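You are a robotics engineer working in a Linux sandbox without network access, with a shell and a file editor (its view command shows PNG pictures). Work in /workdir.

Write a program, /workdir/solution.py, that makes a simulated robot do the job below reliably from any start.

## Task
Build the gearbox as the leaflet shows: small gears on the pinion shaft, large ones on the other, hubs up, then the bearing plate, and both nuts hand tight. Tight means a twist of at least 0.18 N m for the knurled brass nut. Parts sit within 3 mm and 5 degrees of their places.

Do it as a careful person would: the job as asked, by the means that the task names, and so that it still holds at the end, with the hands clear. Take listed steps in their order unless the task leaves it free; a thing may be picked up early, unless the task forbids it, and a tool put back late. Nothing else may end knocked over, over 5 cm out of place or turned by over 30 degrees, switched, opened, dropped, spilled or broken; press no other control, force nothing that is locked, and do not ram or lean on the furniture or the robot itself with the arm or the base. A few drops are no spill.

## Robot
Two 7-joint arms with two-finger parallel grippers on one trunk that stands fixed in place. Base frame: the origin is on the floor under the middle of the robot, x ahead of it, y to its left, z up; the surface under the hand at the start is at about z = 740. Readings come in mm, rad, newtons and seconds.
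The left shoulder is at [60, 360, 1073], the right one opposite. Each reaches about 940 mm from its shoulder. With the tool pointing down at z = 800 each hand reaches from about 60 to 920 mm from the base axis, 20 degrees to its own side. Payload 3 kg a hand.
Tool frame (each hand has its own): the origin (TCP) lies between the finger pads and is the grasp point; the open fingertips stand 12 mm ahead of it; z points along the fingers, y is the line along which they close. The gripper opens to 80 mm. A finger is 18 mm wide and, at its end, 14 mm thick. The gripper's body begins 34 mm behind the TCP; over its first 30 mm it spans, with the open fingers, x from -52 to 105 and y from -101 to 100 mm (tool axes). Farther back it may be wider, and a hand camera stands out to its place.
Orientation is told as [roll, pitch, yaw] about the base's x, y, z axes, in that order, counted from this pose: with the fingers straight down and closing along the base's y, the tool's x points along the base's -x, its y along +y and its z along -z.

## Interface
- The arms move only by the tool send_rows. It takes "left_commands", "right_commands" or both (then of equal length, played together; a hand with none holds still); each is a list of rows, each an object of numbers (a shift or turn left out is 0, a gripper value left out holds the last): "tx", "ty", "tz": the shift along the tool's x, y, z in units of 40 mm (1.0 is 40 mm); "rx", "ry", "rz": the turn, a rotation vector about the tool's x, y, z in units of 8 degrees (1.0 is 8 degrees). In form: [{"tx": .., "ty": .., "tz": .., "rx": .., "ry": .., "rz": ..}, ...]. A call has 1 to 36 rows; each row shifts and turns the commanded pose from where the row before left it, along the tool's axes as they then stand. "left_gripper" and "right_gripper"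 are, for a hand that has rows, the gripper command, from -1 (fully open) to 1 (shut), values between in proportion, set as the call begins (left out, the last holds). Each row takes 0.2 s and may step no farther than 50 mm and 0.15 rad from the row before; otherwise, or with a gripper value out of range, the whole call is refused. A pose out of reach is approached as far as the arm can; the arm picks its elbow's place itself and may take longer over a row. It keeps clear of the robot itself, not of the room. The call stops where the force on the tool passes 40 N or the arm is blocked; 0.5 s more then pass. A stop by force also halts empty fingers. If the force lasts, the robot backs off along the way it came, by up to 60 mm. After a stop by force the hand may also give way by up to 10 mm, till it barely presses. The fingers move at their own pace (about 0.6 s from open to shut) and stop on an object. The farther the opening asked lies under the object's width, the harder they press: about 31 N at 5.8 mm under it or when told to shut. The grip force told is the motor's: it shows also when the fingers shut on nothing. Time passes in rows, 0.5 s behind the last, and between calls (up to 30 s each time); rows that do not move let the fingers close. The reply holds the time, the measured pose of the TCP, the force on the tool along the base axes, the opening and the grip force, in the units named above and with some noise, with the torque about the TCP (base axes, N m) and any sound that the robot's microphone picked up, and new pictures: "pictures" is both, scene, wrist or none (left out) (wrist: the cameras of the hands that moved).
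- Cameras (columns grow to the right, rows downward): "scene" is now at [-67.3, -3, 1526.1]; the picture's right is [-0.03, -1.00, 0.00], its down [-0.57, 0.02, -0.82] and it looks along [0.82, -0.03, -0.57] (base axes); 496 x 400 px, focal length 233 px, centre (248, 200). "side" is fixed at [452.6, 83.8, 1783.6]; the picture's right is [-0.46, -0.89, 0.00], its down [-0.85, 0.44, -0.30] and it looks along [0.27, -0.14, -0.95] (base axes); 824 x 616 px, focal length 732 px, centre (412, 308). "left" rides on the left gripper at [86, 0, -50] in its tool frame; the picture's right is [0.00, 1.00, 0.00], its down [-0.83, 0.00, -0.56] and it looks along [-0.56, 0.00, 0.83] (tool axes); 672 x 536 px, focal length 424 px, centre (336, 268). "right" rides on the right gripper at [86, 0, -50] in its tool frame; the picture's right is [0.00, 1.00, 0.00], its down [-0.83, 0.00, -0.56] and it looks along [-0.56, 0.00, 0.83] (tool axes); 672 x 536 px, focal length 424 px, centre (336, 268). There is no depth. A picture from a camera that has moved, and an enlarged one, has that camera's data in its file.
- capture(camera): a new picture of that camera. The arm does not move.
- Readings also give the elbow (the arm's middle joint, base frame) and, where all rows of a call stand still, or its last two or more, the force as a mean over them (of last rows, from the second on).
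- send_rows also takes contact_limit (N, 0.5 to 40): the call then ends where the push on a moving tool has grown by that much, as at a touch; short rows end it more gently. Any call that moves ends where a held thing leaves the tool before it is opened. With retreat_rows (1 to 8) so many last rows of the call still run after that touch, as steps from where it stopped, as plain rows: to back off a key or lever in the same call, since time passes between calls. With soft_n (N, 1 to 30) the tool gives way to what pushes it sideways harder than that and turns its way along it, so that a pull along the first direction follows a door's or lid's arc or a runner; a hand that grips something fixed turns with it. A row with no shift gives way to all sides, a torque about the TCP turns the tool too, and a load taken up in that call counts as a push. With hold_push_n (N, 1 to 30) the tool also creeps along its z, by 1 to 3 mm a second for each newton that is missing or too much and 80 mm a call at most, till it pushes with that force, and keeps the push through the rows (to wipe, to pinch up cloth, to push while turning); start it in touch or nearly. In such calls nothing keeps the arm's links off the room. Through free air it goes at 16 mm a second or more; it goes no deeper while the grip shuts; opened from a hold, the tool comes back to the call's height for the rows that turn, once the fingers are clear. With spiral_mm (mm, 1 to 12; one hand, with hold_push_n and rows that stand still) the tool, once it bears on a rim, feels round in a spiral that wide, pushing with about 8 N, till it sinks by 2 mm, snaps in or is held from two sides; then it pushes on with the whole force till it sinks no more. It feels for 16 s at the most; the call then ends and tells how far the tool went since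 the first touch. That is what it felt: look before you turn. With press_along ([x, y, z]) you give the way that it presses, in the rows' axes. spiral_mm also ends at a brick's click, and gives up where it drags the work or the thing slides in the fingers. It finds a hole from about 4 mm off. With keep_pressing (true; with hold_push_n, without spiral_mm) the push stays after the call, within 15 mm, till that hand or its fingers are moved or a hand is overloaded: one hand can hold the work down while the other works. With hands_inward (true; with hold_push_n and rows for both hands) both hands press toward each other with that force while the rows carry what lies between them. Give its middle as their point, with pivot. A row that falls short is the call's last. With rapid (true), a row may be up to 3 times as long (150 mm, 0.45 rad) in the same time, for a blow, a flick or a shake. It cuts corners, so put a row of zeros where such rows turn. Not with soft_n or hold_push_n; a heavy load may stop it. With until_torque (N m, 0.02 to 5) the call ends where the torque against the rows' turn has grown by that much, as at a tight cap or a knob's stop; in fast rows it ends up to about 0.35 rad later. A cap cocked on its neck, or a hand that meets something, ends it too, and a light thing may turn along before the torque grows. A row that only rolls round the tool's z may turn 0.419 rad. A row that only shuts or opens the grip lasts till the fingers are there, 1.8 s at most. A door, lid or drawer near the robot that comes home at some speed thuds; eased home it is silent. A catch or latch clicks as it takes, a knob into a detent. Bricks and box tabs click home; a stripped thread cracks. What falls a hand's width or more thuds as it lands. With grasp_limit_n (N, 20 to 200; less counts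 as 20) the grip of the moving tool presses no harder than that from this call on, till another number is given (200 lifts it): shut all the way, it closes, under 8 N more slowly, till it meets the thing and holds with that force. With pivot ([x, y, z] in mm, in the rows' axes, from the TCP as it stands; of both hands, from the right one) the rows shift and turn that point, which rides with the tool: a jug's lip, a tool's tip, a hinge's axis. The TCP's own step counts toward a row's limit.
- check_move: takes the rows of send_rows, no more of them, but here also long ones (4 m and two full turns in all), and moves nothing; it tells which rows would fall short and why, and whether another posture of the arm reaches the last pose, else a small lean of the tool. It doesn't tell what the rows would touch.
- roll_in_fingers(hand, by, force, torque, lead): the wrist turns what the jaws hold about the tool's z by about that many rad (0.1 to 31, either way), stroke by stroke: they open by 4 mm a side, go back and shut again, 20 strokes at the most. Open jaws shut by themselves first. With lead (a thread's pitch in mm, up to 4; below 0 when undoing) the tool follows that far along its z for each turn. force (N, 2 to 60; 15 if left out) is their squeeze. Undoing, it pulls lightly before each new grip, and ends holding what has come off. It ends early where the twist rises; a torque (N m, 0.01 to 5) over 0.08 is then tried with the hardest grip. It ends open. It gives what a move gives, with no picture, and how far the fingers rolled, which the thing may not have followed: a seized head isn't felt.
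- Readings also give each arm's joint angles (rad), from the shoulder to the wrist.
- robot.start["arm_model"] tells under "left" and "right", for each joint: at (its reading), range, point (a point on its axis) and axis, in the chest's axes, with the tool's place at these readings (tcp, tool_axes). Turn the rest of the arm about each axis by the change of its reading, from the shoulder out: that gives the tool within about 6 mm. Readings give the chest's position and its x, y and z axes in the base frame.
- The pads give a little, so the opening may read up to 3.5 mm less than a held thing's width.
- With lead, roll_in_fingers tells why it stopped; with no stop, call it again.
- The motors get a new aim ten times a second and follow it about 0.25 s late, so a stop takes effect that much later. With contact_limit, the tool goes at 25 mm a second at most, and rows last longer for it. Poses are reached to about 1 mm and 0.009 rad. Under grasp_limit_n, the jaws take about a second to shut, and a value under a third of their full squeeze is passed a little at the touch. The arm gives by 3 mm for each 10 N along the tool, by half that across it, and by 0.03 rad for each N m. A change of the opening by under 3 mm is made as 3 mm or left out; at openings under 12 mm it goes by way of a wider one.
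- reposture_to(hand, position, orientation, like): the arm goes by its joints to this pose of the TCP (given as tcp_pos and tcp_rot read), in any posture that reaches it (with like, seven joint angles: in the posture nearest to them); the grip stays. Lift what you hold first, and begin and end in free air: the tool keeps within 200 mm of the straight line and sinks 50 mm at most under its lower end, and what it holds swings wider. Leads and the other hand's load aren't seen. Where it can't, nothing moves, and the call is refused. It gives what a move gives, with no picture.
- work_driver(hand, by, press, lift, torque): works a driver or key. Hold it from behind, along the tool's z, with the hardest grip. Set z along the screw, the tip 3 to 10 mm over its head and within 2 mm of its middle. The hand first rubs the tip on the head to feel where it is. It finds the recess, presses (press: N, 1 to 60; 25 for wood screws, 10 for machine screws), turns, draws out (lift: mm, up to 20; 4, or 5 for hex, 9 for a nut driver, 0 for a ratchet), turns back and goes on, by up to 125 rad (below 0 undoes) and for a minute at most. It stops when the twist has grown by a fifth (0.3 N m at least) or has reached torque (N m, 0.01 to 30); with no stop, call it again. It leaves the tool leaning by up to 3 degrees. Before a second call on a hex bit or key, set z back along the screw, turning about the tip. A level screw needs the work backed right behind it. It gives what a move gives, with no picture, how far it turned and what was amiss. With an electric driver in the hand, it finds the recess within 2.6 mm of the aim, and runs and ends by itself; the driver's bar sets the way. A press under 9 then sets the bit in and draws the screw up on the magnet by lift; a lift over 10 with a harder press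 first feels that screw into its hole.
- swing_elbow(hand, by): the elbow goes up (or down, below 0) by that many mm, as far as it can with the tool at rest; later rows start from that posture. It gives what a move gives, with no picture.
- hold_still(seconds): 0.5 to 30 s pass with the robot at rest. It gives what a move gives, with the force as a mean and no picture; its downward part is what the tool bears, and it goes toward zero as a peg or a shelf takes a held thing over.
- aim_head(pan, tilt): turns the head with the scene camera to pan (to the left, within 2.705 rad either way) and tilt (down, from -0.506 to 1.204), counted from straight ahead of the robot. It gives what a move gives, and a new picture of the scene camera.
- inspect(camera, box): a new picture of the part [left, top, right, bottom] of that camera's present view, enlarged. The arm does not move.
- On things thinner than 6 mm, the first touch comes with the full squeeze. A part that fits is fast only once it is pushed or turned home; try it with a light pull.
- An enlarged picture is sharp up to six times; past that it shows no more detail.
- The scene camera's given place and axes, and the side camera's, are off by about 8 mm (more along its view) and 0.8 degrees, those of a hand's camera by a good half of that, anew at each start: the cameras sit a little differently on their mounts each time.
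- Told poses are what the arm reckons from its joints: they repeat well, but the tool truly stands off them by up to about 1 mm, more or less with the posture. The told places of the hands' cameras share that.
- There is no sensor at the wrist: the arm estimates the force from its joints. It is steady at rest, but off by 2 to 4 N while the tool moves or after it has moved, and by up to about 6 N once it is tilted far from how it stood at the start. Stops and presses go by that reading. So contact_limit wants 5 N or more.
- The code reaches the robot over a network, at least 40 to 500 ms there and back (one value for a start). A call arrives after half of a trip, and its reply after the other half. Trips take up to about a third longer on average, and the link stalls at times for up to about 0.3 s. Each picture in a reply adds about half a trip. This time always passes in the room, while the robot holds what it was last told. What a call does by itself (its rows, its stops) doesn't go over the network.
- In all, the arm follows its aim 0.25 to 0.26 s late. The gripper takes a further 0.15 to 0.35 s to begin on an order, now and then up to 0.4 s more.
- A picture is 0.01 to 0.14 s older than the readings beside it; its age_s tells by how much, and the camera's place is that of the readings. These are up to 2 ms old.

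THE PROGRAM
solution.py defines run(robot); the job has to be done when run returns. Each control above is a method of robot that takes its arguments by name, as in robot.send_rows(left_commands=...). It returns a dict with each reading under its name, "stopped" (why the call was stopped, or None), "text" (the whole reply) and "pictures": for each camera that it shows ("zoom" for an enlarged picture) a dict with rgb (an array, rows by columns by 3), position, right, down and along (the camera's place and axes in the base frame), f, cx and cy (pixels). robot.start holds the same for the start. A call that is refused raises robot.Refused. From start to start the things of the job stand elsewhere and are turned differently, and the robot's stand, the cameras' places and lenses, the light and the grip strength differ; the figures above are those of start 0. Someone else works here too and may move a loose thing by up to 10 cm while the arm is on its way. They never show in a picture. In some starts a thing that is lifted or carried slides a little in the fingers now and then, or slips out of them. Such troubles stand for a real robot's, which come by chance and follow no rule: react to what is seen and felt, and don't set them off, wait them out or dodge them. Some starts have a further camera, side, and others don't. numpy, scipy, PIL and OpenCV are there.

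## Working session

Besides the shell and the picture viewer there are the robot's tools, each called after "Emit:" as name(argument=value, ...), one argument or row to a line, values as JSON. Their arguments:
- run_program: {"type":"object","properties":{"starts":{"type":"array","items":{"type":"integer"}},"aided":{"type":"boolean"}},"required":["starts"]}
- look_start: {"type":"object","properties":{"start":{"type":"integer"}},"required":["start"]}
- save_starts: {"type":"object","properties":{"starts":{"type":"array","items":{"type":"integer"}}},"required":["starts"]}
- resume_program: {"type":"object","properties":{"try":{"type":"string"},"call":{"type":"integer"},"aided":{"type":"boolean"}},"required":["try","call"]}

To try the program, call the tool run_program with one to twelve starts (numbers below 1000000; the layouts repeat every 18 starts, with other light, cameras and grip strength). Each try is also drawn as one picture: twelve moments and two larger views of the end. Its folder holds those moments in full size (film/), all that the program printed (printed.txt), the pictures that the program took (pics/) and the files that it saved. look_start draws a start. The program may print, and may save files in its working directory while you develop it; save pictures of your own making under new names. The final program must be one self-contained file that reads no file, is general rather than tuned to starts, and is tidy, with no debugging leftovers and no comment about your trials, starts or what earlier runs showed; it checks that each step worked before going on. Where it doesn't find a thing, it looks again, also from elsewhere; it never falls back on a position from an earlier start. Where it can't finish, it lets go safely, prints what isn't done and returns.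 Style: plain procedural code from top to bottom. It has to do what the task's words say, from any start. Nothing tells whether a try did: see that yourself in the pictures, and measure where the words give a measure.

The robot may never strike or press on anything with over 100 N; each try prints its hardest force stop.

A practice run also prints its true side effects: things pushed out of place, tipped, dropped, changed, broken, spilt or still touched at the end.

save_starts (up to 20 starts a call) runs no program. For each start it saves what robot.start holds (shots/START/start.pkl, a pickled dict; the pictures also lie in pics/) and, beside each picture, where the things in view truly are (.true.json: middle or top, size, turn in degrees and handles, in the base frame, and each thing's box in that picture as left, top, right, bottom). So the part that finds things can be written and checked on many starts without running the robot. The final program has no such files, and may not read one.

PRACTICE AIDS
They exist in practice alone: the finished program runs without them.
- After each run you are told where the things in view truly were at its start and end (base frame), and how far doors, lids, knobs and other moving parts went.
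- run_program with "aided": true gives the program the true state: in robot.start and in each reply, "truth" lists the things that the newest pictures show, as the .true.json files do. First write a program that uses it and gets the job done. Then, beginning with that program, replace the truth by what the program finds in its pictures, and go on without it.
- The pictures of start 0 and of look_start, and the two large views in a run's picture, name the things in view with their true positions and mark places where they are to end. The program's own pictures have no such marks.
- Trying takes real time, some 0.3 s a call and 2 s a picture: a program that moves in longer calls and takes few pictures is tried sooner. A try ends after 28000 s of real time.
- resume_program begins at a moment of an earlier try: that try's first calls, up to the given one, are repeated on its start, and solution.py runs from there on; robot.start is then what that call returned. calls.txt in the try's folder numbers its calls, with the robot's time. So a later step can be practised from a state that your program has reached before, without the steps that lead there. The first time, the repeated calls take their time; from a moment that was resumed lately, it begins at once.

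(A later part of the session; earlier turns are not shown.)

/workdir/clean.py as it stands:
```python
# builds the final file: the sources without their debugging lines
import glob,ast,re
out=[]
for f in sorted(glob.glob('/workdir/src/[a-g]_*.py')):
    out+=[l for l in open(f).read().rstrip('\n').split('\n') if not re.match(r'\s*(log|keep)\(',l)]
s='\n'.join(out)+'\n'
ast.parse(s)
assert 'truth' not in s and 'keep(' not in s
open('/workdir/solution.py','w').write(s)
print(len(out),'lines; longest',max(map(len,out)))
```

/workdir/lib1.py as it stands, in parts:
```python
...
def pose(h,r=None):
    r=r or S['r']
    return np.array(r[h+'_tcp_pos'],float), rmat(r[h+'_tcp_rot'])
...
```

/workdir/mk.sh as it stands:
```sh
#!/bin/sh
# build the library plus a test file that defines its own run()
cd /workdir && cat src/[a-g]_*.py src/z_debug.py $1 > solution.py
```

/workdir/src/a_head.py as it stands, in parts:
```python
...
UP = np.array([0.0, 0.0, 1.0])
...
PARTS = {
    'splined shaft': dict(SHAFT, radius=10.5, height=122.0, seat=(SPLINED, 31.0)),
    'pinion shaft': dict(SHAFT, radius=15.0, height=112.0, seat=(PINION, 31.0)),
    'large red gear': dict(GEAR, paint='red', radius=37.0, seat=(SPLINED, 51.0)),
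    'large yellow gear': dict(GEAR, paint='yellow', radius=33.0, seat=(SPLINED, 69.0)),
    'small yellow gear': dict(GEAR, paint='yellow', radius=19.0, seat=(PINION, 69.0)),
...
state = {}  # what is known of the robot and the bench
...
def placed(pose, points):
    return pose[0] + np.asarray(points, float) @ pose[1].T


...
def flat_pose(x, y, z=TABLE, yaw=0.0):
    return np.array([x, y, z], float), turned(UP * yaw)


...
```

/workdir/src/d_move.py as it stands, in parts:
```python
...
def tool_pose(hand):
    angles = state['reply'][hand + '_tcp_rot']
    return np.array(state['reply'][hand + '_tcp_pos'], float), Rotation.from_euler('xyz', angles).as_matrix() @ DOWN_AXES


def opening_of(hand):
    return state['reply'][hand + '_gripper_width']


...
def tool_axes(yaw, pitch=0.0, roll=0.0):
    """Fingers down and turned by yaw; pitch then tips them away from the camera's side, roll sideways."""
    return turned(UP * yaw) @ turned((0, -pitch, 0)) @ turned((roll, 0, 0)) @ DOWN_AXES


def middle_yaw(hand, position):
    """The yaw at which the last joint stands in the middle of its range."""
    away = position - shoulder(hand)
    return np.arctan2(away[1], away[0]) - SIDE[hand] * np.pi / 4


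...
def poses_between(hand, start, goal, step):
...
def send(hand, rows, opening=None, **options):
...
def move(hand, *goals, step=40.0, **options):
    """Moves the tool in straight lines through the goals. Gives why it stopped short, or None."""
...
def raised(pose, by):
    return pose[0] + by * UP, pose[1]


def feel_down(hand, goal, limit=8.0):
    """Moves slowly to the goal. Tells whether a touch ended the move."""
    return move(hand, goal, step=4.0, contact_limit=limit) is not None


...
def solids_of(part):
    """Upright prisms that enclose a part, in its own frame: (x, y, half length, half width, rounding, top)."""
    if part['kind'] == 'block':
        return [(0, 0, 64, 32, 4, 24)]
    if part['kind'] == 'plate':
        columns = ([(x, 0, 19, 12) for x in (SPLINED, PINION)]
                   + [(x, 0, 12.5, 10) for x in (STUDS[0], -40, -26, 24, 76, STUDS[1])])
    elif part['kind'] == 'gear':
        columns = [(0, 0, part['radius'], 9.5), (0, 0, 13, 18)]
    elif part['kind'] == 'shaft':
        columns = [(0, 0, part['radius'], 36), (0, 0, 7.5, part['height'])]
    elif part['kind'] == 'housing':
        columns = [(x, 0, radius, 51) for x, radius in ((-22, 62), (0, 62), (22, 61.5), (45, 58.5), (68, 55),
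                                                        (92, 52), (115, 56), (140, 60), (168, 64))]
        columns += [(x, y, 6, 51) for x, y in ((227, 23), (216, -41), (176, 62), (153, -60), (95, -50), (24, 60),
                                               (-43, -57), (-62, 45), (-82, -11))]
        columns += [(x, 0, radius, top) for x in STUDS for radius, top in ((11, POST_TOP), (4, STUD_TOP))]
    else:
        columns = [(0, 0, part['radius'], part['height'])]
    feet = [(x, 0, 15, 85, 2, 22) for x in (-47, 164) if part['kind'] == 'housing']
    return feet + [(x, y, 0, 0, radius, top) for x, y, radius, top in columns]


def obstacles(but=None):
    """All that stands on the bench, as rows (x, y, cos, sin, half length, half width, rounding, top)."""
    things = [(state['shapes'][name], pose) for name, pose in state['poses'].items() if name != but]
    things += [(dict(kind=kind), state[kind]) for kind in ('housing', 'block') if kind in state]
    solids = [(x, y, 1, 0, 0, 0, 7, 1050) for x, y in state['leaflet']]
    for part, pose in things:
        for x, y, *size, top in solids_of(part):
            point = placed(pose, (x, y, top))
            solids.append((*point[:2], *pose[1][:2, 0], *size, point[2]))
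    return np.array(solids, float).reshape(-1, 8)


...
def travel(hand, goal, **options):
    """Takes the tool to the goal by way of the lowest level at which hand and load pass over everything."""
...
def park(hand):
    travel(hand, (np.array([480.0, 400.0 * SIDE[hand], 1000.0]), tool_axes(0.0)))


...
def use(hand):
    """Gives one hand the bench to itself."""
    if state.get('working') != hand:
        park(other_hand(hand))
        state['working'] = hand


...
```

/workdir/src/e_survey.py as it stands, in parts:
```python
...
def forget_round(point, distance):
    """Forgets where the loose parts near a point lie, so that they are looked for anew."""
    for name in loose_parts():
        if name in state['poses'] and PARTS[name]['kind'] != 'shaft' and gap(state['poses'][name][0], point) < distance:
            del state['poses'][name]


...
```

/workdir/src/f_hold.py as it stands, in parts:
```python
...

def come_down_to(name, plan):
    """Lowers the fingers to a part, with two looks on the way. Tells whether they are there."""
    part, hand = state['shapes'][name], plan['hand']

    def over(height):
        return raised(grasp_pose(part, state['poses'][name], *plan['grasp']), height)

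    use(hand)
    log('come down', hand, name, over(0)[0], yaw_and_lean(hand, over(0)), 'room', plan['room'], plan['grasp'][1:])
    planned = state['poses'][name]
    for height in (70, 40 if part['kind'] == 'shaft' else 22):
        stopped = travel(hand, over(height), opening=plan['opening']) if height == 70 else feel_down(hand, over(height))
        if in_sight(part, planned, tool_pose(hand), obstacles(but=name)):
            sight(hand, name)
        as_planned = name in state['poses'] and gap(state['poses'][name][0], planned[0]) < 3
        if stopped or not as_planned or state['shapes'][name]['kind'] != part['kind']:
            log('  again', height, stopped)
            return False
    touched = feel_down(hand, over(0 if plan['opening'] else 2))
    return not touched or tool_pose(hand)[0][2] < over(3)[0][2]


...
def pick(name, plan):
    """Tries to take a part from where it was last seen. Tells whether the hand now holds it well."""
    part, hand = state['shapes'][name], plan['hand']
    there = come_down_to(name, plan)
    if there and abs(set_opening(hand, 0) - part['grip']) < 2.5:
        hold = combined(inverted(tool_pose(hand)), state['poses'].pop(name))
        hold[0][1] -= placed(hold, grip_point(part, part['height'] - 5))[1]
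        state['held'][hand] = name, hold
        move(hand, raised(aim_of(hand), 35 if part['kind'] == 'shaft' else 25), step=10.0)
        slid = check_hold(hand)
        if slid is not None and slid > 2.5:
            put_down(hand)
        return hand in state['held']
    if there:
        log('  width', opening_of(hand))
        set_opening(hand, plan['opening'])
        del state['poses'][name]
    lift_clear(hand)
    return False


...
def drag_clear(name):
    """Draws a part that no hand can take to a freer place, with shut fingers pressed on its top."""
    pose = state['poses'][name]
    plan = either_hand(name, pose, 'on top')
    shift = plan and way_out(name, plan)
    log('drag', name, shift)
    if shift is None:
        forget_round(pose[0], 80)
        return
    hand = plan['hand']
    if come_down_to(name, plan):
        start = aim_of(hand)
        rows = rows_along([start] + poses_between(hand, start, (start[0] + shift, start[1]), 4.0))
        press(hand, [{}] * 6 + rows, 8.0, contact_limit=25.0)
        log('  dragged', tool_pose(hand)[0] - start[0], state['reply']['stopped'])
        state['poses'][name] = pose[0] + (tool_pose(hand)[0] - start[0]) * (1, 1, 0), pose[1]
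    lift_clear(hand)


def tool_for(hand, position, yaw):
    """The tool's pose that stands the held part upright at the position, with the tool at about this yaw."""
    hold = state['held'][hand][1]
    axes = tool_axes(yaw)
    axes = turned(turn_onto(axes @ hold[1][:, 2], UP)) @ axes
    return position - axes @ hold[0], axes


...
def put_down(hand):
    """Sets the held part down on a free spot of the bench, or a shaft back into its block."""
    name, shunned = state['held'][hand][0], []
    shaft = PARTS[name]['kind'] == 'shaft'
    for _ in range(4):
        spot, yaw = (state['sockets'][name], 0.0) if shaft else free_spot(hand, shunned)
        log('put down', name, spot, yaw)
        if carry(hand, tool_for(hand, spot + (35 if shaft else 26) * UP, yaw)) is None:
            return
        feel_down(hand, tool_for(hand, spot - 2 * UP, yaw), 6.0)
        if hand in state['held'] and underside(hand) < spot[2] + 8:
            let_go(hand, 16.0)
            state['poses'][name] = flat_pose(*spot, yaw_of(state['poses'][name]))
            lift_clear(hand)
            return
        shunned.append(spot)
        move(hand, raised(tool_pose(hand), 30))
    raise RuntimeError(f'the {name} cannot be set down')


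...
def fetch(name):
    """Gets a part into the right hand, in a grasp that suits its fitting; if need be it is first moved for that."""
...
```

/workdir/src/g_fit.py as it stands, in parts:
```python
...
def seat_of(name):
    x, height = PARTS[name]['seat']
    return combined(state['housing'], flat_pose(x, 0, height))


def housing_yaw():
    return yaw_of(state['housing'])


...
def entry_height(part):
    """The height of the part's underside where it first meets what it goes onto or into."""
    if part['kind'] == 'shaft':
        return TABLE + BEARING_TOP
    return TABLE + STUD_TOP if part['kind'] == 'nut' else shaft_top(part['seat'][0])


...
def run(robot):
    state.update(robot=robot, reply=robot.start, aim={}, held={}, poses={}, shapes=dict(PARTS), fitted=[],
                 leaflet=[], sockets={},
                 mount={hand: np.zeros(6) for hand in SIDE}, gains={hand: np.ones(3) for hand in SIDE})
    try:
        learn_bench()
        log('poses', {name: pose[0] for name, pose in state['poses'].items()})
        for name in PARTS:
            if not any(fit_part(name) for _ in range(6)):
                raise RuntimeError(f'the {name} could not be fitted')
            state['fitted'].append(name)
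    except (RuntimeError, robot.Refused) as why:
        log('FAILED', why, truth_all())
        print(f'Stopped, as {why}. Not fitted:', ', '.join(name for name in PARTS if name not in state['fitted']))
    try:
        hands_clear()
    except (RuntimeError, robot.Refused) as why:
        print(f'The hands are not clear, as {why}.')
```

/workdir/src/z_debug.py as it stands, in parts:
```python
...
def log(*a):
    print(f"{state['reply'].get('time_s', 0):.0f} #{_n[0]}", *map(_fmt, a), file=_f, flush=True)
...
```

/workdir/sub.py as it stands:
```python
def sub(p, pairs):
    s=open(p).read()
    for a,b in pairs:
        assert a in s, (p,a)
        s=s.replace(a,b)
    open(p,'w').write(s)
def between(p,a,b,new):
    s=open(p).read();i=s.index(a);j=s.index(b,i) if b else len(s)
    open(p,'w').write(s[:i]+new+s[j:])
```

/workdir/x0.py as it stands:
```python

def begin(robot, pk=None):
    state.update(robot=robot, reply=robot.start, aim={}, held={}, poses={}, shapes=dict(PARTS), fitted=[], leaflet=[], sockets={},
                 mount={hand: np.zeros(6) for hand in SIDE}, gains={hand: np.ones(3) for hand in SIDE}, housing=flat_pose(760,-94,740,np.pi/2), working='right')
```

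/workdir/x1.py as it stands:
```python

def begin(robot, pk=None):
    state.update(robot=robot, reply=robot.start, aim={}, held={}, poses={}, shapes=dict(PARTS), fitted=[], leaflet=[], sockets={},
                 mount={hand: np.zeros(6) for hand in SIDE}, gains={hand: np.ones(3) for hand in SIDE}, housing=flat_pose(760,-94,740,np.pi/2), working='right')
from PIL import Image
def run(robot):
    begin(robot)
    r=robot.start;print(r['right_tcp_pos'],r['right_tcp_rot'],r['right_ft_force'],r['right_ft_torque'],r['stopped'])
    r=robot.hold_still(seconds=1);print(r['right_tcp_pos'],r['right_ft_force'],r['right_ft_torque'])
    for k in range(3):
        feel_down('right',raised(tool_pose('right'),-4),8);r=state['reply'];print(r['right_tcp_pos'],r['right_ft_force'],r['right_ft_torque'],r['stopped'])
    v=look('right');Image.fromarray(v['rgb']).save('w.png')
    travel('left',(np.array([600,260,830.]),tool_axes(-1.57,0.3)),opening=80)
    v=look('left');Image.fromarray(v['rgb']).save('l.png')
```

Emit:
resume_program(
  try="023_start8",
  call=672,
  aided=true,
)

```text
start 8: the program ran to its end; ended at 1741 s after 7 calls; force stops 1, the hardest at 40 N; side effects: none; picture: runs/024_start8/film.png
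truly, at the start (base frame, mm): pinion shaft middle [841.0, -244.0, 804.0], turned -95.0 degrees; splined shaft middle [835.0, -314.0, 809.0], turned -95.0 degrees; large red marked gear middle [622.0, -242.0, 749.0], turned -53.0 degrees; large yellow marked gear middle [706.0, 182.0, 749.0], turned -89.0 degrees; small yellow marked gear middle [623.0, -345.0, 749.0], turned 112.0 degrees; large green marked gear middle [735.0, -238.0, 749.0], turned -161.0 degrees; small green marked gear middle [602.0, 210.0, 749.0], turned 136.0 degrees; large blue marked gear middle [725.0, -377.0, 749.0], turned -157.0 degrees; small blue marked gear middle [716.0, 302.0, 749.0], turned 157.0 degrees; bearing plate middle [573.0, -37.0, 746.0], turned -81.0 degrees; knurled brass nut middle [688.0, 13.0, 747.0], turned 21.0 degrees; knurled brass nut middle [778.0, 220.0, 747.0], turned -13.0 degrees; shaft block middle [838.0, -279.0, 752.0], turned -95.0 degrees
truly, at the end (base frame, mm): pinion shaft middle [760.0, -46.0, 827.0], turned -99.0 degrees; splined shaft middle [760.0, -94.0, 832.0], turned -99.0 degrees; large red marked gear middle [760.0, -94.0, 800.0], turned -4.0 degrees; large yellow marked gear middle [760.0, -94.0, 818.0], turned -23.0 degrees; small yellow marked gear middle [760.0, -46.0, 818.0], turned 168.0 degrees; large green marked gear middle [760.0, -94.0, 836.0], turned -142.0 degrees; small green marked gear middle [760.0, -46.0, 836.0], turned -168.0 degrees; large blue marked gear middle [760.0, -94.0, 854.0], turned -111.0 degrees; small blue marked gear middle [760.0, -46.0, 854.0], turned -157.0 degrees; bearing plate middle [760.0, -75.0, 870.0], turned -90.0 degrees; knurled brass nut middle [688.0, 13.0, 747.0], turned 21.0 degrees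; knurled brass nut middle [760.0, -148.0, 881.0], turned -19.0 degrees; shaft block middle [838.0, -279.0, 752.0], turned -95.0 degrees; leaflet middle [1060.0, -143.0, 873.0], turned -78.0 degrees
[683.5, 13.0, 777.7] [-0.005, -0.447, 0.118] [0.8, 1.0, -0.5] [0.02, 0.01, -0.17] stopped in row 3 (right hand): the force on the tool changed by as much as was asked; the commanded pose now lies on the row's line, as far along as the tool got
[683.6, 12.8, 777.8] [0.4, 0.8, -0.3] [0.05, 0.01, -0.19]
[683.4, 13.0, 777.9] [0.3, 1.5, -0.6] [-0.1, 0.0, -0.22] stopped in row 2 (right hand): the force on the tool changed by as much as was asked; the commanded pose now lies on the row's line, as far along as the tool got
[683.5, 13.1, 777.6] [-2.6, 0.0, 6.1] [-0.28, -0.09, -0.34] None
[683.6, 13.1, 777.5] [-3.6, -0.1, 7.9] [-0.35, -0.11, -0.35] None
```

```bash
cd /workdir && python -c "
from PIL import Image
a=Image.open('runs/024_start8/w.png').rotate(180);b=Image.open('runs/024_start8/l.png').rotate(180)
c=Image.new('RGB',(1344,536));c.paste(a,(0,0));c.paste(b,(672,0));c.save('pics/a.png')"
```

```text
(no output)
```

View /workdir/pics/a.png

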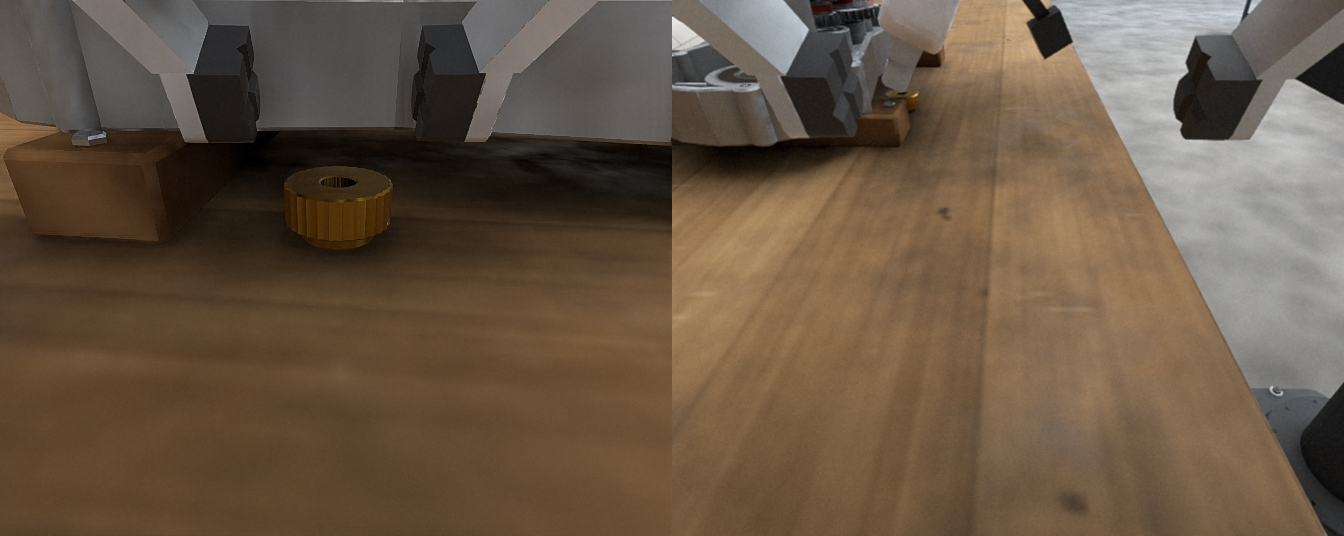

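```bash
cd /workdir && cat x0.py > x1.py && cat >> x1.py <<'EOF'
def run(robot):
    begin(robot)
    park('left')
    H=state['housing']
    # inner face of probe at local point; fingers' flat side towards the tub
    for (lx,ly,ang) in [(92,56,90),(92,59,90),(92,62,90),(92,65,90),(92,68,90),(60,62,90),(125,62,90),(236,0,0),(233,0,0),(239,-10,0),(220,52,45),(-70,52,135),(-88,15,180),(92,-60,-90)]:
        d=np.array([np.cos(np.radians(ang)),np.sin(np.radians(ang)),0])
        p=placed(H,np.array([lx,ly,0])+9*d);w=H[1]@d
        yaw=np.arctan2(-w[1],-w[0])
        hand='left' if lx>200 else 'right'
        use(hand)
        m=middle_yaw(hand,p);yaw=m+(yaw-m+np.pi/2)%np.pi-np.pi/2
        travel(hand,(p+75*UP,tool_axes(yaw)),opening=0)
        t=feel_down(hand,(p+22*UP,tool_axes(yaw)),6)
        print((lx,ly),t,'tip height',round(tool_pose(hand)[0][2]-12-740,1),state['reply'][hand+'_ft_force'])
        move(hand,(p+85*UP,tool_axes(yaw)))
EOF
sh mk.sh x1.py
```

```text
(no output)
```

Emit:
run_program(
  starts=[12],
  aided=true,
)

```text
start 12: the program ran to its end; ended at 102 s after 45 calls; force stops 2, the hardest at 45 N; side effects: none; picture: runs/025_start12/film.png
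truly, at the start (base frame, mm): pinion shaft middle [844.0, -243.0, 804.0], turned -95.0 degrees; splined shaft middle [837.0, -313.0, 809.0], turned -95.0 degrees; large red marked gear middle [607.0, -278.0, 749.0], turned -68.0 degrees; large yellow marked gear middle [733.0, 302.0, 749.0], turned -121.0 degrees; small yellow marked gear middle [678.0, -425.0, 749.0], turned 99.0 degrees; large green marked gear middle [711.0, -206.0, 749.0], turned -151.0 degrees; small green marked gear middle [645.0, 173.0, 749.0], turned 149.0 degrees; large blue marked gear middle [745.0, -333.0, 749.0], turned 165.0 degrees; small blue marked gear middle [723.0, 188.0, 749.0], turned 177.0 degrees; bearing plate middle [626.0, -37.0, 746.0], turned -103.0 degrees; knurled brass nut middle [552.0, 4.0, 747.0], turned 7.0 degrees; knurled brass nut middle [806.0, 196.0, 747.0], turned 10.0 degrees
truly, at the end (base frame, mm): pinion shaft middle [844.0, -243.0, 804.0], turned -95.0 degrees; splined shaft middle [837.0, -313.0, 809.0], turned -95.0 degrees; large red marked gear middle [607.0, -278.0, 749.0], turned -68.0 degrees; large yellow marked gear middle [733.0, 302.0, 749.0], turned -121.0 degrees; small yellow marked gear middle [678.0, -425.0, 749.0], turned 99.0 degrees; large green marked gear middle [711.0, -206.0, 749.0], turned -151.0 degrees; small green marked gear middle [645.0, 173.0, 749.0], turned 149.0 degrees; large blue marked gear middle [745.0, -333.0, 749.0], turned 165.0 degrees; small blue marked gear middle [723.0, 188.0, 749.0], turned 177.0 degrees; bearing plate middle [626.0, -37.0, 746.0], turned -103.0 degrees; knurled brass nut middle [552.0, 4.0, 747.0], turned 7.0 degrees; knurled brass nut middle [806.0, 196.0, 747.0], turned 10.0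 degrees; shaft block middle [840.0, -278.0, 752.0], turned -95.0 degrees; leaflet middle [1061.0, -129.0, 873.0], turned -80.0 degrees
(92, 56) True tip height 30.4 [1.3, 0.2, 1.3]
(92, 59) True tip height 30.3 [1.0, 2.2, 3.1]
(92, 62) False tip height 9.6 [0.0, 1.0, -0.3]
(92, 65) False tip height 10.2 [-0.5, 1.3, 0.3]
(92, 68) False tip height 9.9 [-1.9, 1.6, 1.8]
(60, 62) True tip height 18.1 [0.1, -0.6, 1.8]
(125, 62) True tip height 22.8 [-0.5, 0.3, 1.1]
(236, 0) False tip height 9.0 [0.2, 0.9, -0.1]
(233, 0) True tip height 52.3 [-1.6, 1.3, 1.9]
(239, -10) False tip height 9.7 [-0.6, 2.1, -1.1]
(220, 52) False tip height 9.7 [-0.9, -0.1, 0.1]
(-70, 52) True tip height 22.3 [1.3, -1.0, 1.3]
(-88, 15) True tip height 66.7 [-2.4, -1.6, 1.3]
(92, -60) True tip height 132.8 [1.0, -4.0, -0.5]
```

```bash
cd /workdir && for f in runs/*/log.txt; do grep -H -B3 "LOST" $f | grep -E "LOST|hold " | sed 's/runs.//; s/.log.txt//' | cut -c1-190 | sed 's/ was .*//'; done
```

```text
014_start2-817 #312   hold second nut [2.58 0.004 15.29] [-0.143 0.001 -0.990]
014_start2:820 #315 LOST second nut [630.1 110.2 770.3] ((knurled brass  (632.0 109.0 747.0) 0) (knurled brass  (760.0 -148.0 881.0) 0))
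014_start3-131 #80   hold large red gear [-0.162 -0.058 22.7] [0.004 0.002 -1.000]
014_start3:133 #83 LOST large red gear [616.1 -287.7 846.6] ((large red mark (617.0 -286.0 749.0) 0))
014_start3:392 #236 LOST small blue gear [571.2 208.2 788.1] ((large blue mar (760.0 -94.0 854.0) 0) (small blue mar (571.0 208.0 749.0) 0))
015_start1:238 #113 LOST large yellow gear [610.2 99.1 787.2] ((large yellow m (610.0 99.0 749.0) 0) (small yellow m (629.0 -318.0 749.0) 0))
015_start1-294 #139   hold small yellow gear [0.289 -0.244 22.6] [-0.000 -0.000 -1.000]
015_start1:297 #142 LOST small yellow gear [628.4 -318.9 871.8] ((large yellow m (760.0 -94.0 818.0) 0) (small yellow m (637.0 -327.0 749.0) 0))
015_start1-352 #168   hold large green gear [-0.197 -0.076 22.8] [-0.003 0.006 -1.000]
015_start1:355 #171 LOST large green gear [779.0 -244.8 875.6] ((large green ma (776.0 -242.0 749.0) 0) (small green ma (581.0 186.0 749.0) 0))
015_start11-415 #224   hold bearing plate [24.9 1.06 16.38] [-0.001 -0.112 -0.994]
015_start11:418 #227 LOST bearing plate [589.4 -77.1 782.3] ((bearing plate (590.0 -82.0 746.0) 0))
015_start11:683 #282 LOST second nut [867.9 151.2 781.7] ((knurled brass  (760.0 -148.0 881.0) 0) (knurled brass  (868.0 150.0 747.0) 0))
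015_start11:700 #293 LOST second nut [867.2 150.6 783.8] ((knurled brass  (760.0 -148.0 881.0) 0) (knurled brass  (869.0 149.0 747.0) 0))
015_start11-748 #317   hold second nut [-0.412 0.229 14.86] [-0.001 0.001 -1.000]
015_start11:750 #320 LOST second nut [640.4 128.8 879.9] ((knurled brass  (760.0 -148.0 881.0) 0) (knurled brass  (626.0 79.0 747.0) 180))
017_start12-293 #144   hold large green gear [-0.373 0.545 22.3] [0.000 0.004 -1.000]
017_start12:298 #147 LOST large green gear [760.4 -94.1 929.1] ((large green ma (670.0 -195.0 749.0) 180) (small green ma (645.0 173.0 749.0) 0))
017_start16:456 #223 LOST small blue gear [579.6 189.1 786.9] ((large blue mar (760.0 -94.0 854.0) 0) (small blue mar (580.0 190.0 749.0) 0))
017_start24-316 #181   hold large blue gear [-1.20 -0.227 23.5] [0.001 0.002 -1.000]
017_start24:319 #184 LOST large blue gear [728.6 -348.2 912.6] ((large blue mar (731.0 -349.0 749.0) 0) (small blue mar (592.0 286.0 749.0) 0))
017_start24:365 #212 LOST small blue gear [592.0 285.9 787.6] ((large blue mar (760.0 -94.0 854.0) 0) (small blue mar (592.0 284.0 749.0) 0))
020_start24-314 #182   hold large blue gear [0.075 0.311 23.0]
020_start24:317 #185 LOST large blue gear [728.5 -347.3 883.4] ((large blue mar (729.0 -345.0 749.0) 0) (small blue mar (592.0 286.0 749.0) 0))
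022_start3-663 #350   hold large green gear [0.116 0.033 23.1]
022_start3:666 #353 LOST large green gear [713.0 -126.0 930.1] ((large green ma (593.0 -143.0 749.0) 178) (small green ma (594.0 200.0 749.0) 0))
022_start3:721 #379 LOST large green gear [569.9 -220.1 789.6] ((large green ma (442.0 -712.0 9.00) 0) (small green ma (594.0 200.0 749.0) 0))
```

```bash
cd /workdir && python - <<'EOF'
from sub import *
sub('src/d_move.py',[("""    feet = [(x, 0, 15, 85, 2, 22) for x in (-47, 164) if part['kind'] == 'housing']
    return feet + [""","""    base = [(-47, 0, 15, 85, 2, 22), (164, 0, 15, 85, 2, 22), (73, 0, 95, 0, 63, 32)] if part['kind'] == 'housing' else []
    return base + ["""),
("    solids = [(x, y, 1, 0, 0, 0, 7, 1050) for x, y in state['leaflet']]\n",
"""    solids = [(x, y, 1, 0, 0, 0, 7, 1050) for x, y in state['leaflet']]
    solids += [(x, y, 1, 0, 0, 0, 3, z) for x, y, z in state['touches']]
""")])
sub('src/f_hold.py',[("""    touched = feel_down(hand, over(0 if plan['opening'] else 2))
    return not touched or tool_pose(hand)[0][2] < over(3)[0][2]
""","""    if feel_down(hand, over(0 if plan['opening'] else 2)) and tool_pose(hand)[0][2] > over(3)[0][2]:
        note_touch(hand)
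        return False
    return True
"""),
("""        if stopped or not as_planned or state['shapes'][name]['kind'] != part['kind']:
""","""        if stopped and as_planned:
            note_touch(hand)
        if stopped or not as_planned or state['shapes'][name]['kind'] != part['kind']:
"""),
("def come_down_to(",'''def note_touch(hand):
    """Marks the way of the fingertips as blocked, so that the next grasp goes another way."""
    log('  touch', tool_pose(hand)[0], state['reply'][hand + '_ft_force'])
    state['touches'] += list(placed(tool_pose(hand), [(0, side * (opening_of(hand) / 2 + 7), 12) for side in (-1, 1)]))


def come_down_to('''),
("        state['held'][hand] = name, hold\n        move(","        state['held'][hand], state['touches'] = (name, hold), []\n        move("),
("        state['poses'][name] = pose[0] + (tool_pose(hand)[0] - start[0]) * (1, 1, 0), pose[1]\n","        state['poses'][name], state['touches'] = (pose[0] + (tool_pose(hand)[0] - start[0]) * (1, 1, 0), pose[1]), []\n"),
("        forget_round(pose[0], 80)\n","        forget_round(pose[0], 80)\n        state['touches'] = []\n"),
("tool_for(hand, spot - 2 * UP, yaw), 6.0)","tool_for(hand, spot, yaw), 6.0)"),
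])
sub('src/g_fit.py',[("leaflet=[], sockets={},","leaflet=[], touches=[], sockets={},")])
sub('x0.py',[("leaflet=[], sockets={},","leaflet=[], touches=[], sockets={},")])
EOF
cat > x3.py <<'EOF'

# test: where do parts come to rest when they leave the fingers near the housing
_fit_part = fit_part
_rng = np.random.default_rng()
def fit_part(name):
    part = PARTS[name]
    if part['kind'] == 'shaft': return _fit_part(name)
    try: fetch(name)
    except RuntimeError as why:
        log('SKIP', why); return True
    seat = seat_of(name)
    goal = tool_for('right', np.array([seat[0][0], seat[0][1], entry_height(part) + 15]), housing_yaw())
    up = raised(tool_pose('right'), goal[0][2] + 3 - tool_pose('right')[0][2])
    path = poses_between('right', up, goal, 30.0)
    k = int(_rng.integers(max(len(path) - 7, 1), len(path) + 2))
    move('right', up, *path[:k], step=31.0)
    if 'right' in state['held']: del state['held']['right']
    here = tool_pose('right')[0]
    move('right', *(path[k:k + 4] or [goal]), step=31.0, opening=part['grip'] + 5)
    send('right', [{}] * 8)
    park('right')
    key = name.replace(' gear', '').replace('first ', '').replace('second ', '')
    seen = {}
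    for cam in ('scene', 'side'):
        try:
            for t in state['robot'].capture(camera=cam)['truth']:
                if key in t['name']: seen[tuple(t['centre'])] = t['tilt']
        except Exception: pass
    log('DROP', name, here, 'k', k - len(path), seen)
    for c, tilt in seen.items():
        state['poses'][name] = flat_pose(c[0], c[1], c[2] - part['height'] / 2)
    return True
EOF
sh mk.sh x3.py
```

```text
(no output)
```

Emit:
run_program(
  starts=[0,2,4,6,9,13],
  aided=true,
)

```text
start 0: the program ran to its end; ended at 622 s after 283 calls; force stops 0; side effects: gb red large was dropped, not set down; gb green small was dropped, not set down; gb yellow small was dropped, not set down; gb blue large was dropped, not set down; picture: runs/026_start0/film.png
truly, at the start (base frame, mm): pinion shaft middle [855.0, -272.0, 804.0], turned -106.0 degrees; splined shaft middle [836.0, -339.0, 809.0], turned -106.0 degrees; large red marked gear middle [610.0, -265.0, 749.0], turned -63.0 degrees; large yellow marked gear middle [729.0, 220.0, 749.0], turned -114.0 degrees; small yellow marked gear middle [588.0, -374.0, 749.0], turned 106.0 degrees; large green marked gear middle [729.0, -214.0, 749.0], turned -147.0 degrees; small green marked gear middle [599.0, 206.0, 749.0], turned 134.0 degrees; large blue marked gear middle [717.0, -313.0, 749.0], turned -157.0 degrees; small blue marked gear middle [602.0, 299.0, 749.0], turned 171.0 degrees; bearing plate middle [629.0, -44.0, 746.0], turned -85.0 degrees; knurled brass nut middle [606.0, 116.0, 747.0], turned -13.0 degrees; knurled brass nut middle [895.0, 175.0, 747.0], turned -5.0 degrees
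truly, at the end (base frame, mm): pinion shaft middle [760.0, -46.0, 827.0], turned -106.0 degrees; splined shaft middle [760.0, -94.0, 832.0], turned -107.0 degrees; large red marked gear middle [660.0, -210.0, 749.0], turned -58.0 degrees; large yellow marked gear middle [656.0, -97.0, 749.0], turned -104.0 degrees; small yellow marked gear middle [702.0, -179.0, 749.0], turned 144.0 degrees; large green marked gear middle [672.0, -187.0, 758.0], turned 37.0 degrees; small green marked gear middle [971.0, -27.0, 749.0], turned -105.0 degrees; large blue marked gear middle [709.0, -271.0, 749.0], turned 74.0 degrees; small blue marked gear middle [641.0, 25.0, 749.0], turned -19.0 degrees; bearing plate middle [760.0, -75.0, 870.0], turned -90.0 degrees; knurled brass nut middle [718.0, -78.0, 777.0], turned 31.0 degrees; knurled brass nut middle [895.0, 175.0, 747.0], turned -5.0 degrees

start 2: the program ran to its end; ended at 726 s after 291 calls; force stops 0; side effects: gb green small on the floor; gb blue large on the floor; gb yellow large was dropped, not set down; gb plate was dropped, not set down; gb blue small was dropped, not set down; gb green small was dropped, not set down; picture: runs/026_start2/film.png
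truly, at the start (base frame, mm): pinion shaft middle [844.0, -264.0, 804.0], turned -73.0 degrees; splined shaft middle [864.0, -330.0, 809.0], turned -73.0 degrees; large red marked gear middle [605.0, -259.0, 749.0], turned -48.0 degrees; large yellow marked gear middle [711.0, 165.0, 749.0], turned -76.0 degrees; small yellow marked gear middle [577.0, -361.0, 749.0], turned 85.0 degrees; large green marked gear middle [719.0, -245.0, 749.0], turned -136.0 degrees; small green marked gear middle [610.0, 206.0, 749.0], turned 101.0 degrees; large blue marked gear middle [725.0, -373.0, 749.0], turned 167.0 degrees; small blue marked gear middle [750.0, 320.0, 749.0], turned 140.0 degrees; bearing plate middle [625.0, -40.0, 746.0], turned -94.0 degrees; knurled brass nut middle [663.0, 96.0, 747.0], turned 0.0 degrees; knurled brass nut middle [757.0, 246.0, 747.0], turned -9.0 degrees; shaft block middle [854.0, -297.0, 752.0], turned -73.0 degrees
truly, at the end (base frame, mm): pinion shaft middle [760.0, -46.0, 827.0], turned -73.0 degrees; splined shaft middle [760.0, -94.0, 832.0], turned -74.0 degrees; large red marked gear middle [789.0, -116.0, 807.0], turned 33.0 degrees; large yellow marked gear middle [727.0, -48.0, 801.0], turned 120.0 degrees; small yellow marked gear middle [758.0, -45.0, 884.0], turned 128.0 degrees; large green marked gear middle [721.0, -244.0, 749.0], turned -136.0 degrees; small green marked gear middle [138.0, -609.0, 9.0], turned 55.0 degrees; small blue marked gear middle [539.0, 4.0, 749.0], turned -16.0 degrees; bearing plate middle [674.0, -82.0, 759.0], turned -104.0 degrees; knurled brass nut middle [648.0, 103.0, 753.0], turned 67.0 degrees; knurled brass nut middle [580.0, 30.0, 747.0], turned 158.0 degrees

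start 4: the program ran to its end; ended at 699 s after 315 calls; force stops 0; side effects: gb blue small was dropped, not set down; gb red large was dropped, not set down; gb yellow small was dropped, not set down; gb yellow large was dropped, not set down; gb green large was dropped, not set down; gb green small was dropped, not set down; picture: runs/026_start4/film.png
truly, at the start (base frame, mm): pinion shaft middle [869.0, -232.0, 804.0], turned -117.0 degrees; splined shaft middle [837.0, -294.0, 809.0], turned -117.0 degrees; large red marked gear middle [604.0, -246.0, 749.0], turned -57.0 degrees; large yellow marked gear middle [716.0, 205.0, 749.0], turned -122.0 degrees; small yellow marked gear middle [723.0, -315.0, 749.0], turned 101.0 degrees; large green marked gear middle [732.0, -218.0, 749.0], turned -138.0 degrees; small green marked gear middle [574.0, 162.0, 749.0], turned 131.0 degrees; large blue marked gear middle [788.0, -403.0, 749.0], turned 175.0 degrees; small blue marked gear middle [574.0, 254.0, 749.0], turned 152.0 degrees; bearing plate middle [630.0, -28.0, 746.0], turned -104.0 degrees; knurled brass nut middle [680.0, 125.0, 747.0], turned 6.0 degrees; knurled brass nut middle [792.0, 191.0, 747.0], turned -1.0 degrees; shaft block middle [853.0, -263.0, 752.0], turned -117.0 degrees
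truly, at the end (base frame, mm): pinion shaft middle [760.0, -46.0, 827.0], turned -128.0 degrees; splined shaft middle [760.0, -94.0, 832.0], turned -113.0 degrees; large red marked gear middle [760.0, -94.0, 800.0], turned -14.0 degrees; large yellow marked gear middle [645.0, -107.0, 751.0], turned 145.0 degrees; small yellow marked gear middle [564.0, -369.0, 749.0], turned -173.0 degrees; large green marked gear middle [637.0, -259.0, 749.0], turned -115.0 degrees; small green marked gear middle [731.0, -27.0, 785.0], turned -71.0 degrees; large blue marked gear middle [760.0, -94.0, 818.0], turned -160.0 degrees; small blue marked gear middle [626.0, 50.0, 749.0], turned 24.0 degrees; bearing plate middle [651.0, -79.0, 761.0], turned -100.0 degrees; knurled brass nut middle [689.0, -18.0, 747.0], turned 94.0 degrees; knurled brass nut middle [792.0, 191.0, 747.0], turned -1.0 degrees

start 6: the program ran to its end; ended at 689 s after 315 calls; force stops 0; side effects: gb yellow small was dropped, not set down; gb blue small was dropped, not set down; gb red large was dropped, not set down; gb blue large was dropped, not set down; gb green large was dropped, not set down; picture: runs/026_start6/film.png
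truly, at the start (base frame, mm): pinion shaft middle [848.0, -262.0, 804.0], turned -88.0 degrees; splined shaft middle [851.0, -332.0, 809.0], turned -88.0 degrees; large red marked gear middle [610.0, -239.0, 749.0], turned -86.0 degrees; large yellow marked gear middle [740.0, 202.0, 749.0], turned -95.0 degrees; small yellow marked gear middle [710.0, -437.0, 749.0], turned 88.0 degrees; large green marked gear middle [715.0, -208.0, 749.0], turned -137.0 degrees; small green marked gear middle [653.0, 92.0, 749.0], turned 99.0 degrees; large blue marked gear middle [729.0, -348.0, 749.0], turned -137.0 degrees; small blue marked gear middle [592.0, 286.0, 749.0], turned 168.0 degrees; bearing plate middle [581.0, -60.0, 746.0], turned -74.0 degrees; knurled brass nut middle [672.0, 162.0, 747.0], turned 16.0 degrees; knurled brass nut middle [842.0, 118.0, 747.0], turned 8.0 degrees; shaft block middle [849.0, -297.0, 752.0], turned -88.0 degrees
truly, at the end (base frame, mm): pinion shaft middle [760.0, -46.0, 827.0], turned -95.0 degrees; splined shaft middle [760.0, -94.0, 832.0], turned -87.0 degrees; large red marked gear middle [760.0, -94.0, 800.0], turned -36.0 degrees; large yellow marked gear middle [760.0, -94.0, 818.0], turned -53.0 degrees; small yellow marked gear middle [784.0, -202.0, 755.0], turned 116.0 degrees; large green marked gear middle [558.0, -164.0, 749.0], turned -118.0 degrees; small green marked gear middle [721.0, -63.0, 792.0], turned -115.0 degrees; large blue marked gear middle [744.0, -230.0, 749.0], turned -116.0 degrees; small blue marked gear middle [607.0, 32.0, 749.0], turned -139.0 degrees; bearing plate middle [871.0, -32.0, 772.0], turned -39.0 degrees; knurled brass nut middle [686.0, -16.0, 747.0], turned 108.0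 degrees; knurled brass nut middle [842.0, 118.0, 747.0], turned 8.0 degrees

start 9: the program ran to its end; ended at 615 s after 275 calls; force stops 0; side effects: gb red large on the floor; gb green small was dropped, not set down; gb red large was dropped, not set down; gb green large was dropped, not set down; gb blue large was dropped, not set down; gb yellow small was dropped, not set down; picture: runs/026_start9/film.png
truly, at the start (base frame, mm): pinion shaft middle [842.0, -288.0, 804.0], turned -88.0 degrees; splined shaft middle [845.0, -358.0, 809.0], turned -88.0 degrees; large red marked gear middle [609.0, -250.0, 749.0], turned -81.0 degrees; large yellow marked gear middle [690.0, 167.0, 749.0], turned -79.0 degrees; small yellow marked gear middle [635.0, -360.0, 749.0], turned 101.0 degrees; large green marked gear middle [737.0, -238.0, 749.0], turned -157.0 degrees; small green marked gear middle [573.0, 165.0, 749.0], turned 125.0 degrees; large blue marked gear middle [746.0, -359.0, 749.0], turned -163.0 degrees; small blue marked gear middle [641.0, 259.0, 749.0], turned 159.0 degrees; bearing plate middle [591.0, -54.0, 746.0], turned -78.0 degrees; knurled brass nut middle [596.0, 73.0, 747.0], turned -28.0 degrees; knurled brass nut middle [831.0, 201.0, 747.0], turned -6.0 degrees
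truly, at the end (base frame, mm): pinion shaft middle [760.0, -46.0, 827.0], turned -85.0 degrees; splined shaft middle [762.0, -94.0, 832.0], turned -87.0 degrees; large red marked gear middle [672.0, -468.0, 9.0], turned 50.0 degrees; large yellow marked gear middle [727.0, -108.0, 797.0], turned 31.0 degrees; small yellow marked gear middle [729.0, -61.0, 784.0], turned -119.0 degrees; large green marked gear middle [625.0, -250.0, 749.0], turned -162.0 degrees; small green marked gear middle [733.0, -24.0, 784.0], turned 89.0 degrees; large blue marked gear middle [534.0, -116.0, 749.0], turned -40.0 degrees; small blue marked gear middle [740.0, 20.0, 786.0], turned -104.0 degrees; bearing plate middle [616.0, -56.0, 746.0], turned -73.0 degrees; knurled brass nut middle [709.0, -94.0, 803.0], turned 69.0 degrees; knurled brass nut middle [831.0, 201.0, 747.0], turned -6.0 degrees; shaft block middle [844.0, -323.0, 752.0], turned -88.0 degrees

start 13: the program ran to its end; ended at 802 s after 366 calls; force stops 0; side effects: gb blue large was dropped, not set down; gb yellow large was dropped, not set down; gb yellow small was dropped, not set down; picture: runs/026_start13/film.png
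truly, at the start (base frame, mm): pinion shaft middle [853.0, -258.0, 804.0], turned -105.0 degrees; splined shaft middle [835.0, -326.0, 809.0], turned -105.0 degrees; large red marked gear middle [608.0, -251.0, 749.0], turned -76.0 degrees; large yellow marked gear middle [722.0, 210.0, 749.0], turned -132.0 degrees; small yellow marked gear middle [616.0, -358.0, 749.0], turned 68.0 degrees; large green marked gear middle [717.0, -218.0, 749.0], turned -154.0 degrees; small green marked gear middle [579.0, 201.0, 749.0], turned 121.0 degrees; large blue marked gear middle [703.0, -391.0, 749.0], turned -173.0 degrees; small blue marked gear middle [735.0, 332.0, 749.0], turned 128.0 degrees; bearing plate middle [630.0, -76.0, 746.0], turned -81.0 degrees; knurled brass nut middle [606.0, 131.0, 747.0], turned 20.0 degrees; knurled brass nut middle [829.0, 134.0, 747.0], turned 15.0 degrees
truly, at the end (base frame, mm): pinion shaft middle [760.0, -46.0, 827.0], turned -112.0 degrees; splined shaft middle [760.0, -94.0, 832.0], turned -109.0 degrees; large red marked gear middle [713.0, -82.0, 798.0], turned -147.0 degrees; large yellow marked gear middle [645.0, -19.0, 750.0], turned -55.0 degrees; small yellow marked gear middle [619.0, -155.0, 755.0], turned 99.0 degrees; large green marked gear middle [758.0, -94.0, 894.0], turned -111.0 degrees; small green marked gear middle [760.0, -42.0, 884.0], turned 163.0 degrees; large blue marked gear middle [707.0, -310.0, 749.0], turned -125.0 degrees; small blue marked gear middle [725.0, -20.0, 784.0], turned 56.0 degrees; bearing plate middle [629.0, -76.0, 746.0], turned -81.0 degrees; knurled brass nut middle [738.0, -76.0, 796.0], turned 167.0 degrees; knurled brass nut middle [829.0, 134.0, 747.0], turned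 15.0 degrees
```

```bash
cd /workdir && grep -hE "DROP|SKIP" runs/026_start*/log.txt | cut -d' ' -f3- | cut -c1-130
```

```text
DROP large red gear [629.3 -244.0 934.7] k -7 {(661.0, -208.0, 749.0): 0}
DROP large yellow gear [652.2 -132.3 933.5] k -4 {(647.0, -111.0, 759.0): 16}
DROP small yellow gear [680.0 -197.7 922.8] k -6 {(699.0, -177.0, 755.0): 12}
DROP large green gear [701.6 -185.9 930.6] k -4 {(672.0, -187.0, 758.0): 180}
DROP small green gear [744.3 -21.3 921.2] k -1 {(971.0, -27.0, 749.0): 180}
DROP large blue gear [738.1 -203.3 931.5] k -4 {(709.0, -271.0, 749.0): 180}
DROP small blue gear [672.9 65.0 923.4] k -5 {(644.0, 25.0, 754.0): 144}
DROP bearing plate [758.8 -69.1 922.3] k 0 {(760.0, -75.0, 870.0): 0}
DROP first nut [676.6 -4.20 922.4] k -6 {(718.0, -78.0, 777.0): 0, (895.0, 175.0, 747.0): 0}
SKIP the second nut could not be taken
DROP large red gear [684.0 -173.5 934.3] k -4 {(713.0, -82.0, 798.0): 35}
DROP large yellow gear [633.0 8.50 933.6] k -6 {(645.0, -19.0, 750.0): 174}
DROP small yellow gear [699.4 -176.1 921.9] k -5 {(619.0, -155.0, 755.0): 23}
DROP large green gear [759.8 -95.1 930.9] k 0 {(758.0, -94.0, 894.0): 17}
DROP small green gear [760.5 -47.0 921.3] k 0 {(760.0, -42.0, 884.0): 26}
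DROP large blue gear [734.4 -229.7 931.3] k -5 {(707.0, -310.0, 749.0): 0}
DROP small blue gear [707.6 21.7 921.9] k -3 {(722.0, -25.0, 793.0): 94}
SKIP the bearing plate could not be taken
DROP first nut [689.8 -21.6 921.0] k -5 {(738.0, -76.0, 796.0): 75, (829.0, 134.0, 747.0): 0}
SKIP the second nut could not be taken
DROP large red gear [740.0 -115.0 932.7] k -1 {(779.0, -111.0, 807.0): 75}
DROP large yellow gear [726.2 -51.1 931.7] k -2 {(728.0, -49.0, 801.0): 55}
DROP small yellow gear [759.4 -45.9 919.8] k 1 {(758.0, -45.0, 884.0): 19}
DROP large green gear [720.4 -236.8 934.1] k -5 {(720.0, -244.0, 749.0): 0}
DROP small green gear [655.1 131.2 923.1] k -7 {(138.0, -609.0, 9.0): 180}
DROP large blue gear [742.1 -234.5 931.1] k -5 {(1125.0, -831.0, 9.0): 180}
DROP small blue gear [670.5 72.6 922.9] k -5 {(614.0, 34.0, 757.0): 22}
DROP bearing plate [641.1 -73.3 925.1] k -4 {(674.0, -82.0, 759.0): 90}
DROP first nut [676.3 27.1 920.5] k -7 {(648.0, 103.0, 753.0): 90, (580.0, 30.0, 747.0): 0}
SKIP the second nut could not be taken
DROP large red gear [760.2 -93.8 930.9] k 1 {(760.0, -94.0, 800.0): 0}
DROP large yellow gear [632.3 16.30 932.9] k -6 {(656.0, -49.0, 750.0): 173}
DROP small yellow gear [733.7 -233.6 922.9] k -7 {(564.0, -369.0, 749.0): 0}
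DROP large green gear [737.0 -194.0 933.2] k -4 {(637.0, -259.0, 749.0): 0}
DROP small green gear [723.3 -4.00 920.5] k -2 {(731.0, -27.0, 785.0): 136}
DROP large blue gear [762.9 -123.4 932.1] k -1 {(760.0, -94.0, 818.0): 0}
DROP small blue gear [655.2 89.6 922.4] k -6 {(623.0, 56.0, 753.0): 151}
DROP bearing plate [628.8 -82.3 923.3] k -5 {(651.0, -79.0, 761.0): 10}
DROP first nut [751.2 -119.6 920.3] k -1 {(689.0, -18.0, 747.0): 180, (792.0, 191.0, 747.0): 0}
SKIP the second nut could not be taken
DROP large red gear [738.6 -115.4 932.3] k -1 {(760.0, -94.0, 800.0): 0}
DROP large yellow gear [743.5 -70.8 930.3] k -1 {(761.0, -99.0, 894.0): 33}
DROP small yellow gear [735.1 -242.4 921.9] k -7 {(784.0, -202.0, 755.0): 124}
DROP large green gear [729.3 -170.0 932.4] k -4 {(558.0, -164.0, 749.0): 180}
DROP small green gear [732.8 -11.60 922.2] k -3 {(723.0, -61.0, 793.0): 61}
DROP large blue gear [739.3 -263.8 932.2] k -6 {(744.0, -230.0, 749.0): 0}
DROP small blue gear [672.8 64.3 922.5] k -5 {(607.0, 32.0, 749.0): 0}
DROP bearing plate [759.5 -69.6 923.3] k 1 {(760.0, -74.0, 912.0): 3}
DROP first nut [693.6 2.90 920.3] k -6 {(686.0, -16.0, 747.0): 180, (842.0, 118.0, 747.0): 0}
SKIP the second nut could not be taken
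DROP large red gear [664.5 -191.5 933.8] k -5 {(672.0, -468.0, 9.0): 0}
DROP large yellow gear [679.8 -154.1 932.6] k -4 {(733.0, -98.0, 803.0): 65}
DROP small yellow gear [739.3 -96.5 921.4] k -2 {(726.0, -52.0, 785.0): 131}
DROP large green gear [757.0 -114.2 929.0] k -1 {(625.0, -250.0, 749.0): 0}
DROP small green gear [724.1 -4.40 919.7] k -2 {(737.0, -20.0, 785.0): 135}
DROP large blue gear [758.5 -123.1 930.5] k -1 {(534.0, -116.0, 749.0): 0}
DROP small blue gear [688.2 48.3 921.8] k -4 {(740.0, 20.0, 786.0): 145}
DROP bearing plate [674.4 -59.4 925.5] k -3 {(616.0, -56.0, 746.0): 180}
DROP first nut [678.5 -37.1 921.1] k -5 {(709.0, -94.0, 803.0): 121, (831.0, 201.0, 747.0): 0}
SKIP the second nut could not be taken
```

```bash
cd /workdir && python clean.py && python - <<'EOF'
import ast
s=open('solution.py').read();t=ast.parse(s)
# unused functions, constants and locals
names=[n.id for n in ast.walk(t) if isinstance(n,ast.Name) and isinstance(n.ctx,ast.Load)]
for n in t.body:
    if isinstance(n,ast.FunctionDef):
        if n.name not in names and n.name!='run': print('unused def',n.name)
        st={x.id for x in ast.walk(n) if isinstance(x,ast.Name) and isinstance(x.ctx,ast.Store)}|{a.arg for a in n.args.args};ld={x.id for x in ast.walk(n) if isinstance(x,ast.Name) and isinstance(x.ctx,ast.Load)}
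        if st-ld-{'_'}: print(n.name,st-ld-{'_'})
    if isinstance(n,ast.Assign):
        for x in ast.walk(n):
            if isinstance(x,ast.Name) and isinstance(x.ctx,ast.Store) and x.id not in names: print('unused',x.id)
import builtins
defs={n.name for n in ast.walk(t) if isinstance(n,ast.FunctionDef)}|{x.id for x in ast.walk(t) if isinstance(x,ast.Name) and isinstance(x.ctx,ast.Store)}|{a.arg for a in ast.walk(t) if isinstance(a,ast.arg)}|set(dir(builtins))|{'np','cv2','ndimage','Rotation','itertools','why'}
print('undefined',set(names)-defs)
EOF
```

```text
1376 lines; longest 126
undefined set()
```

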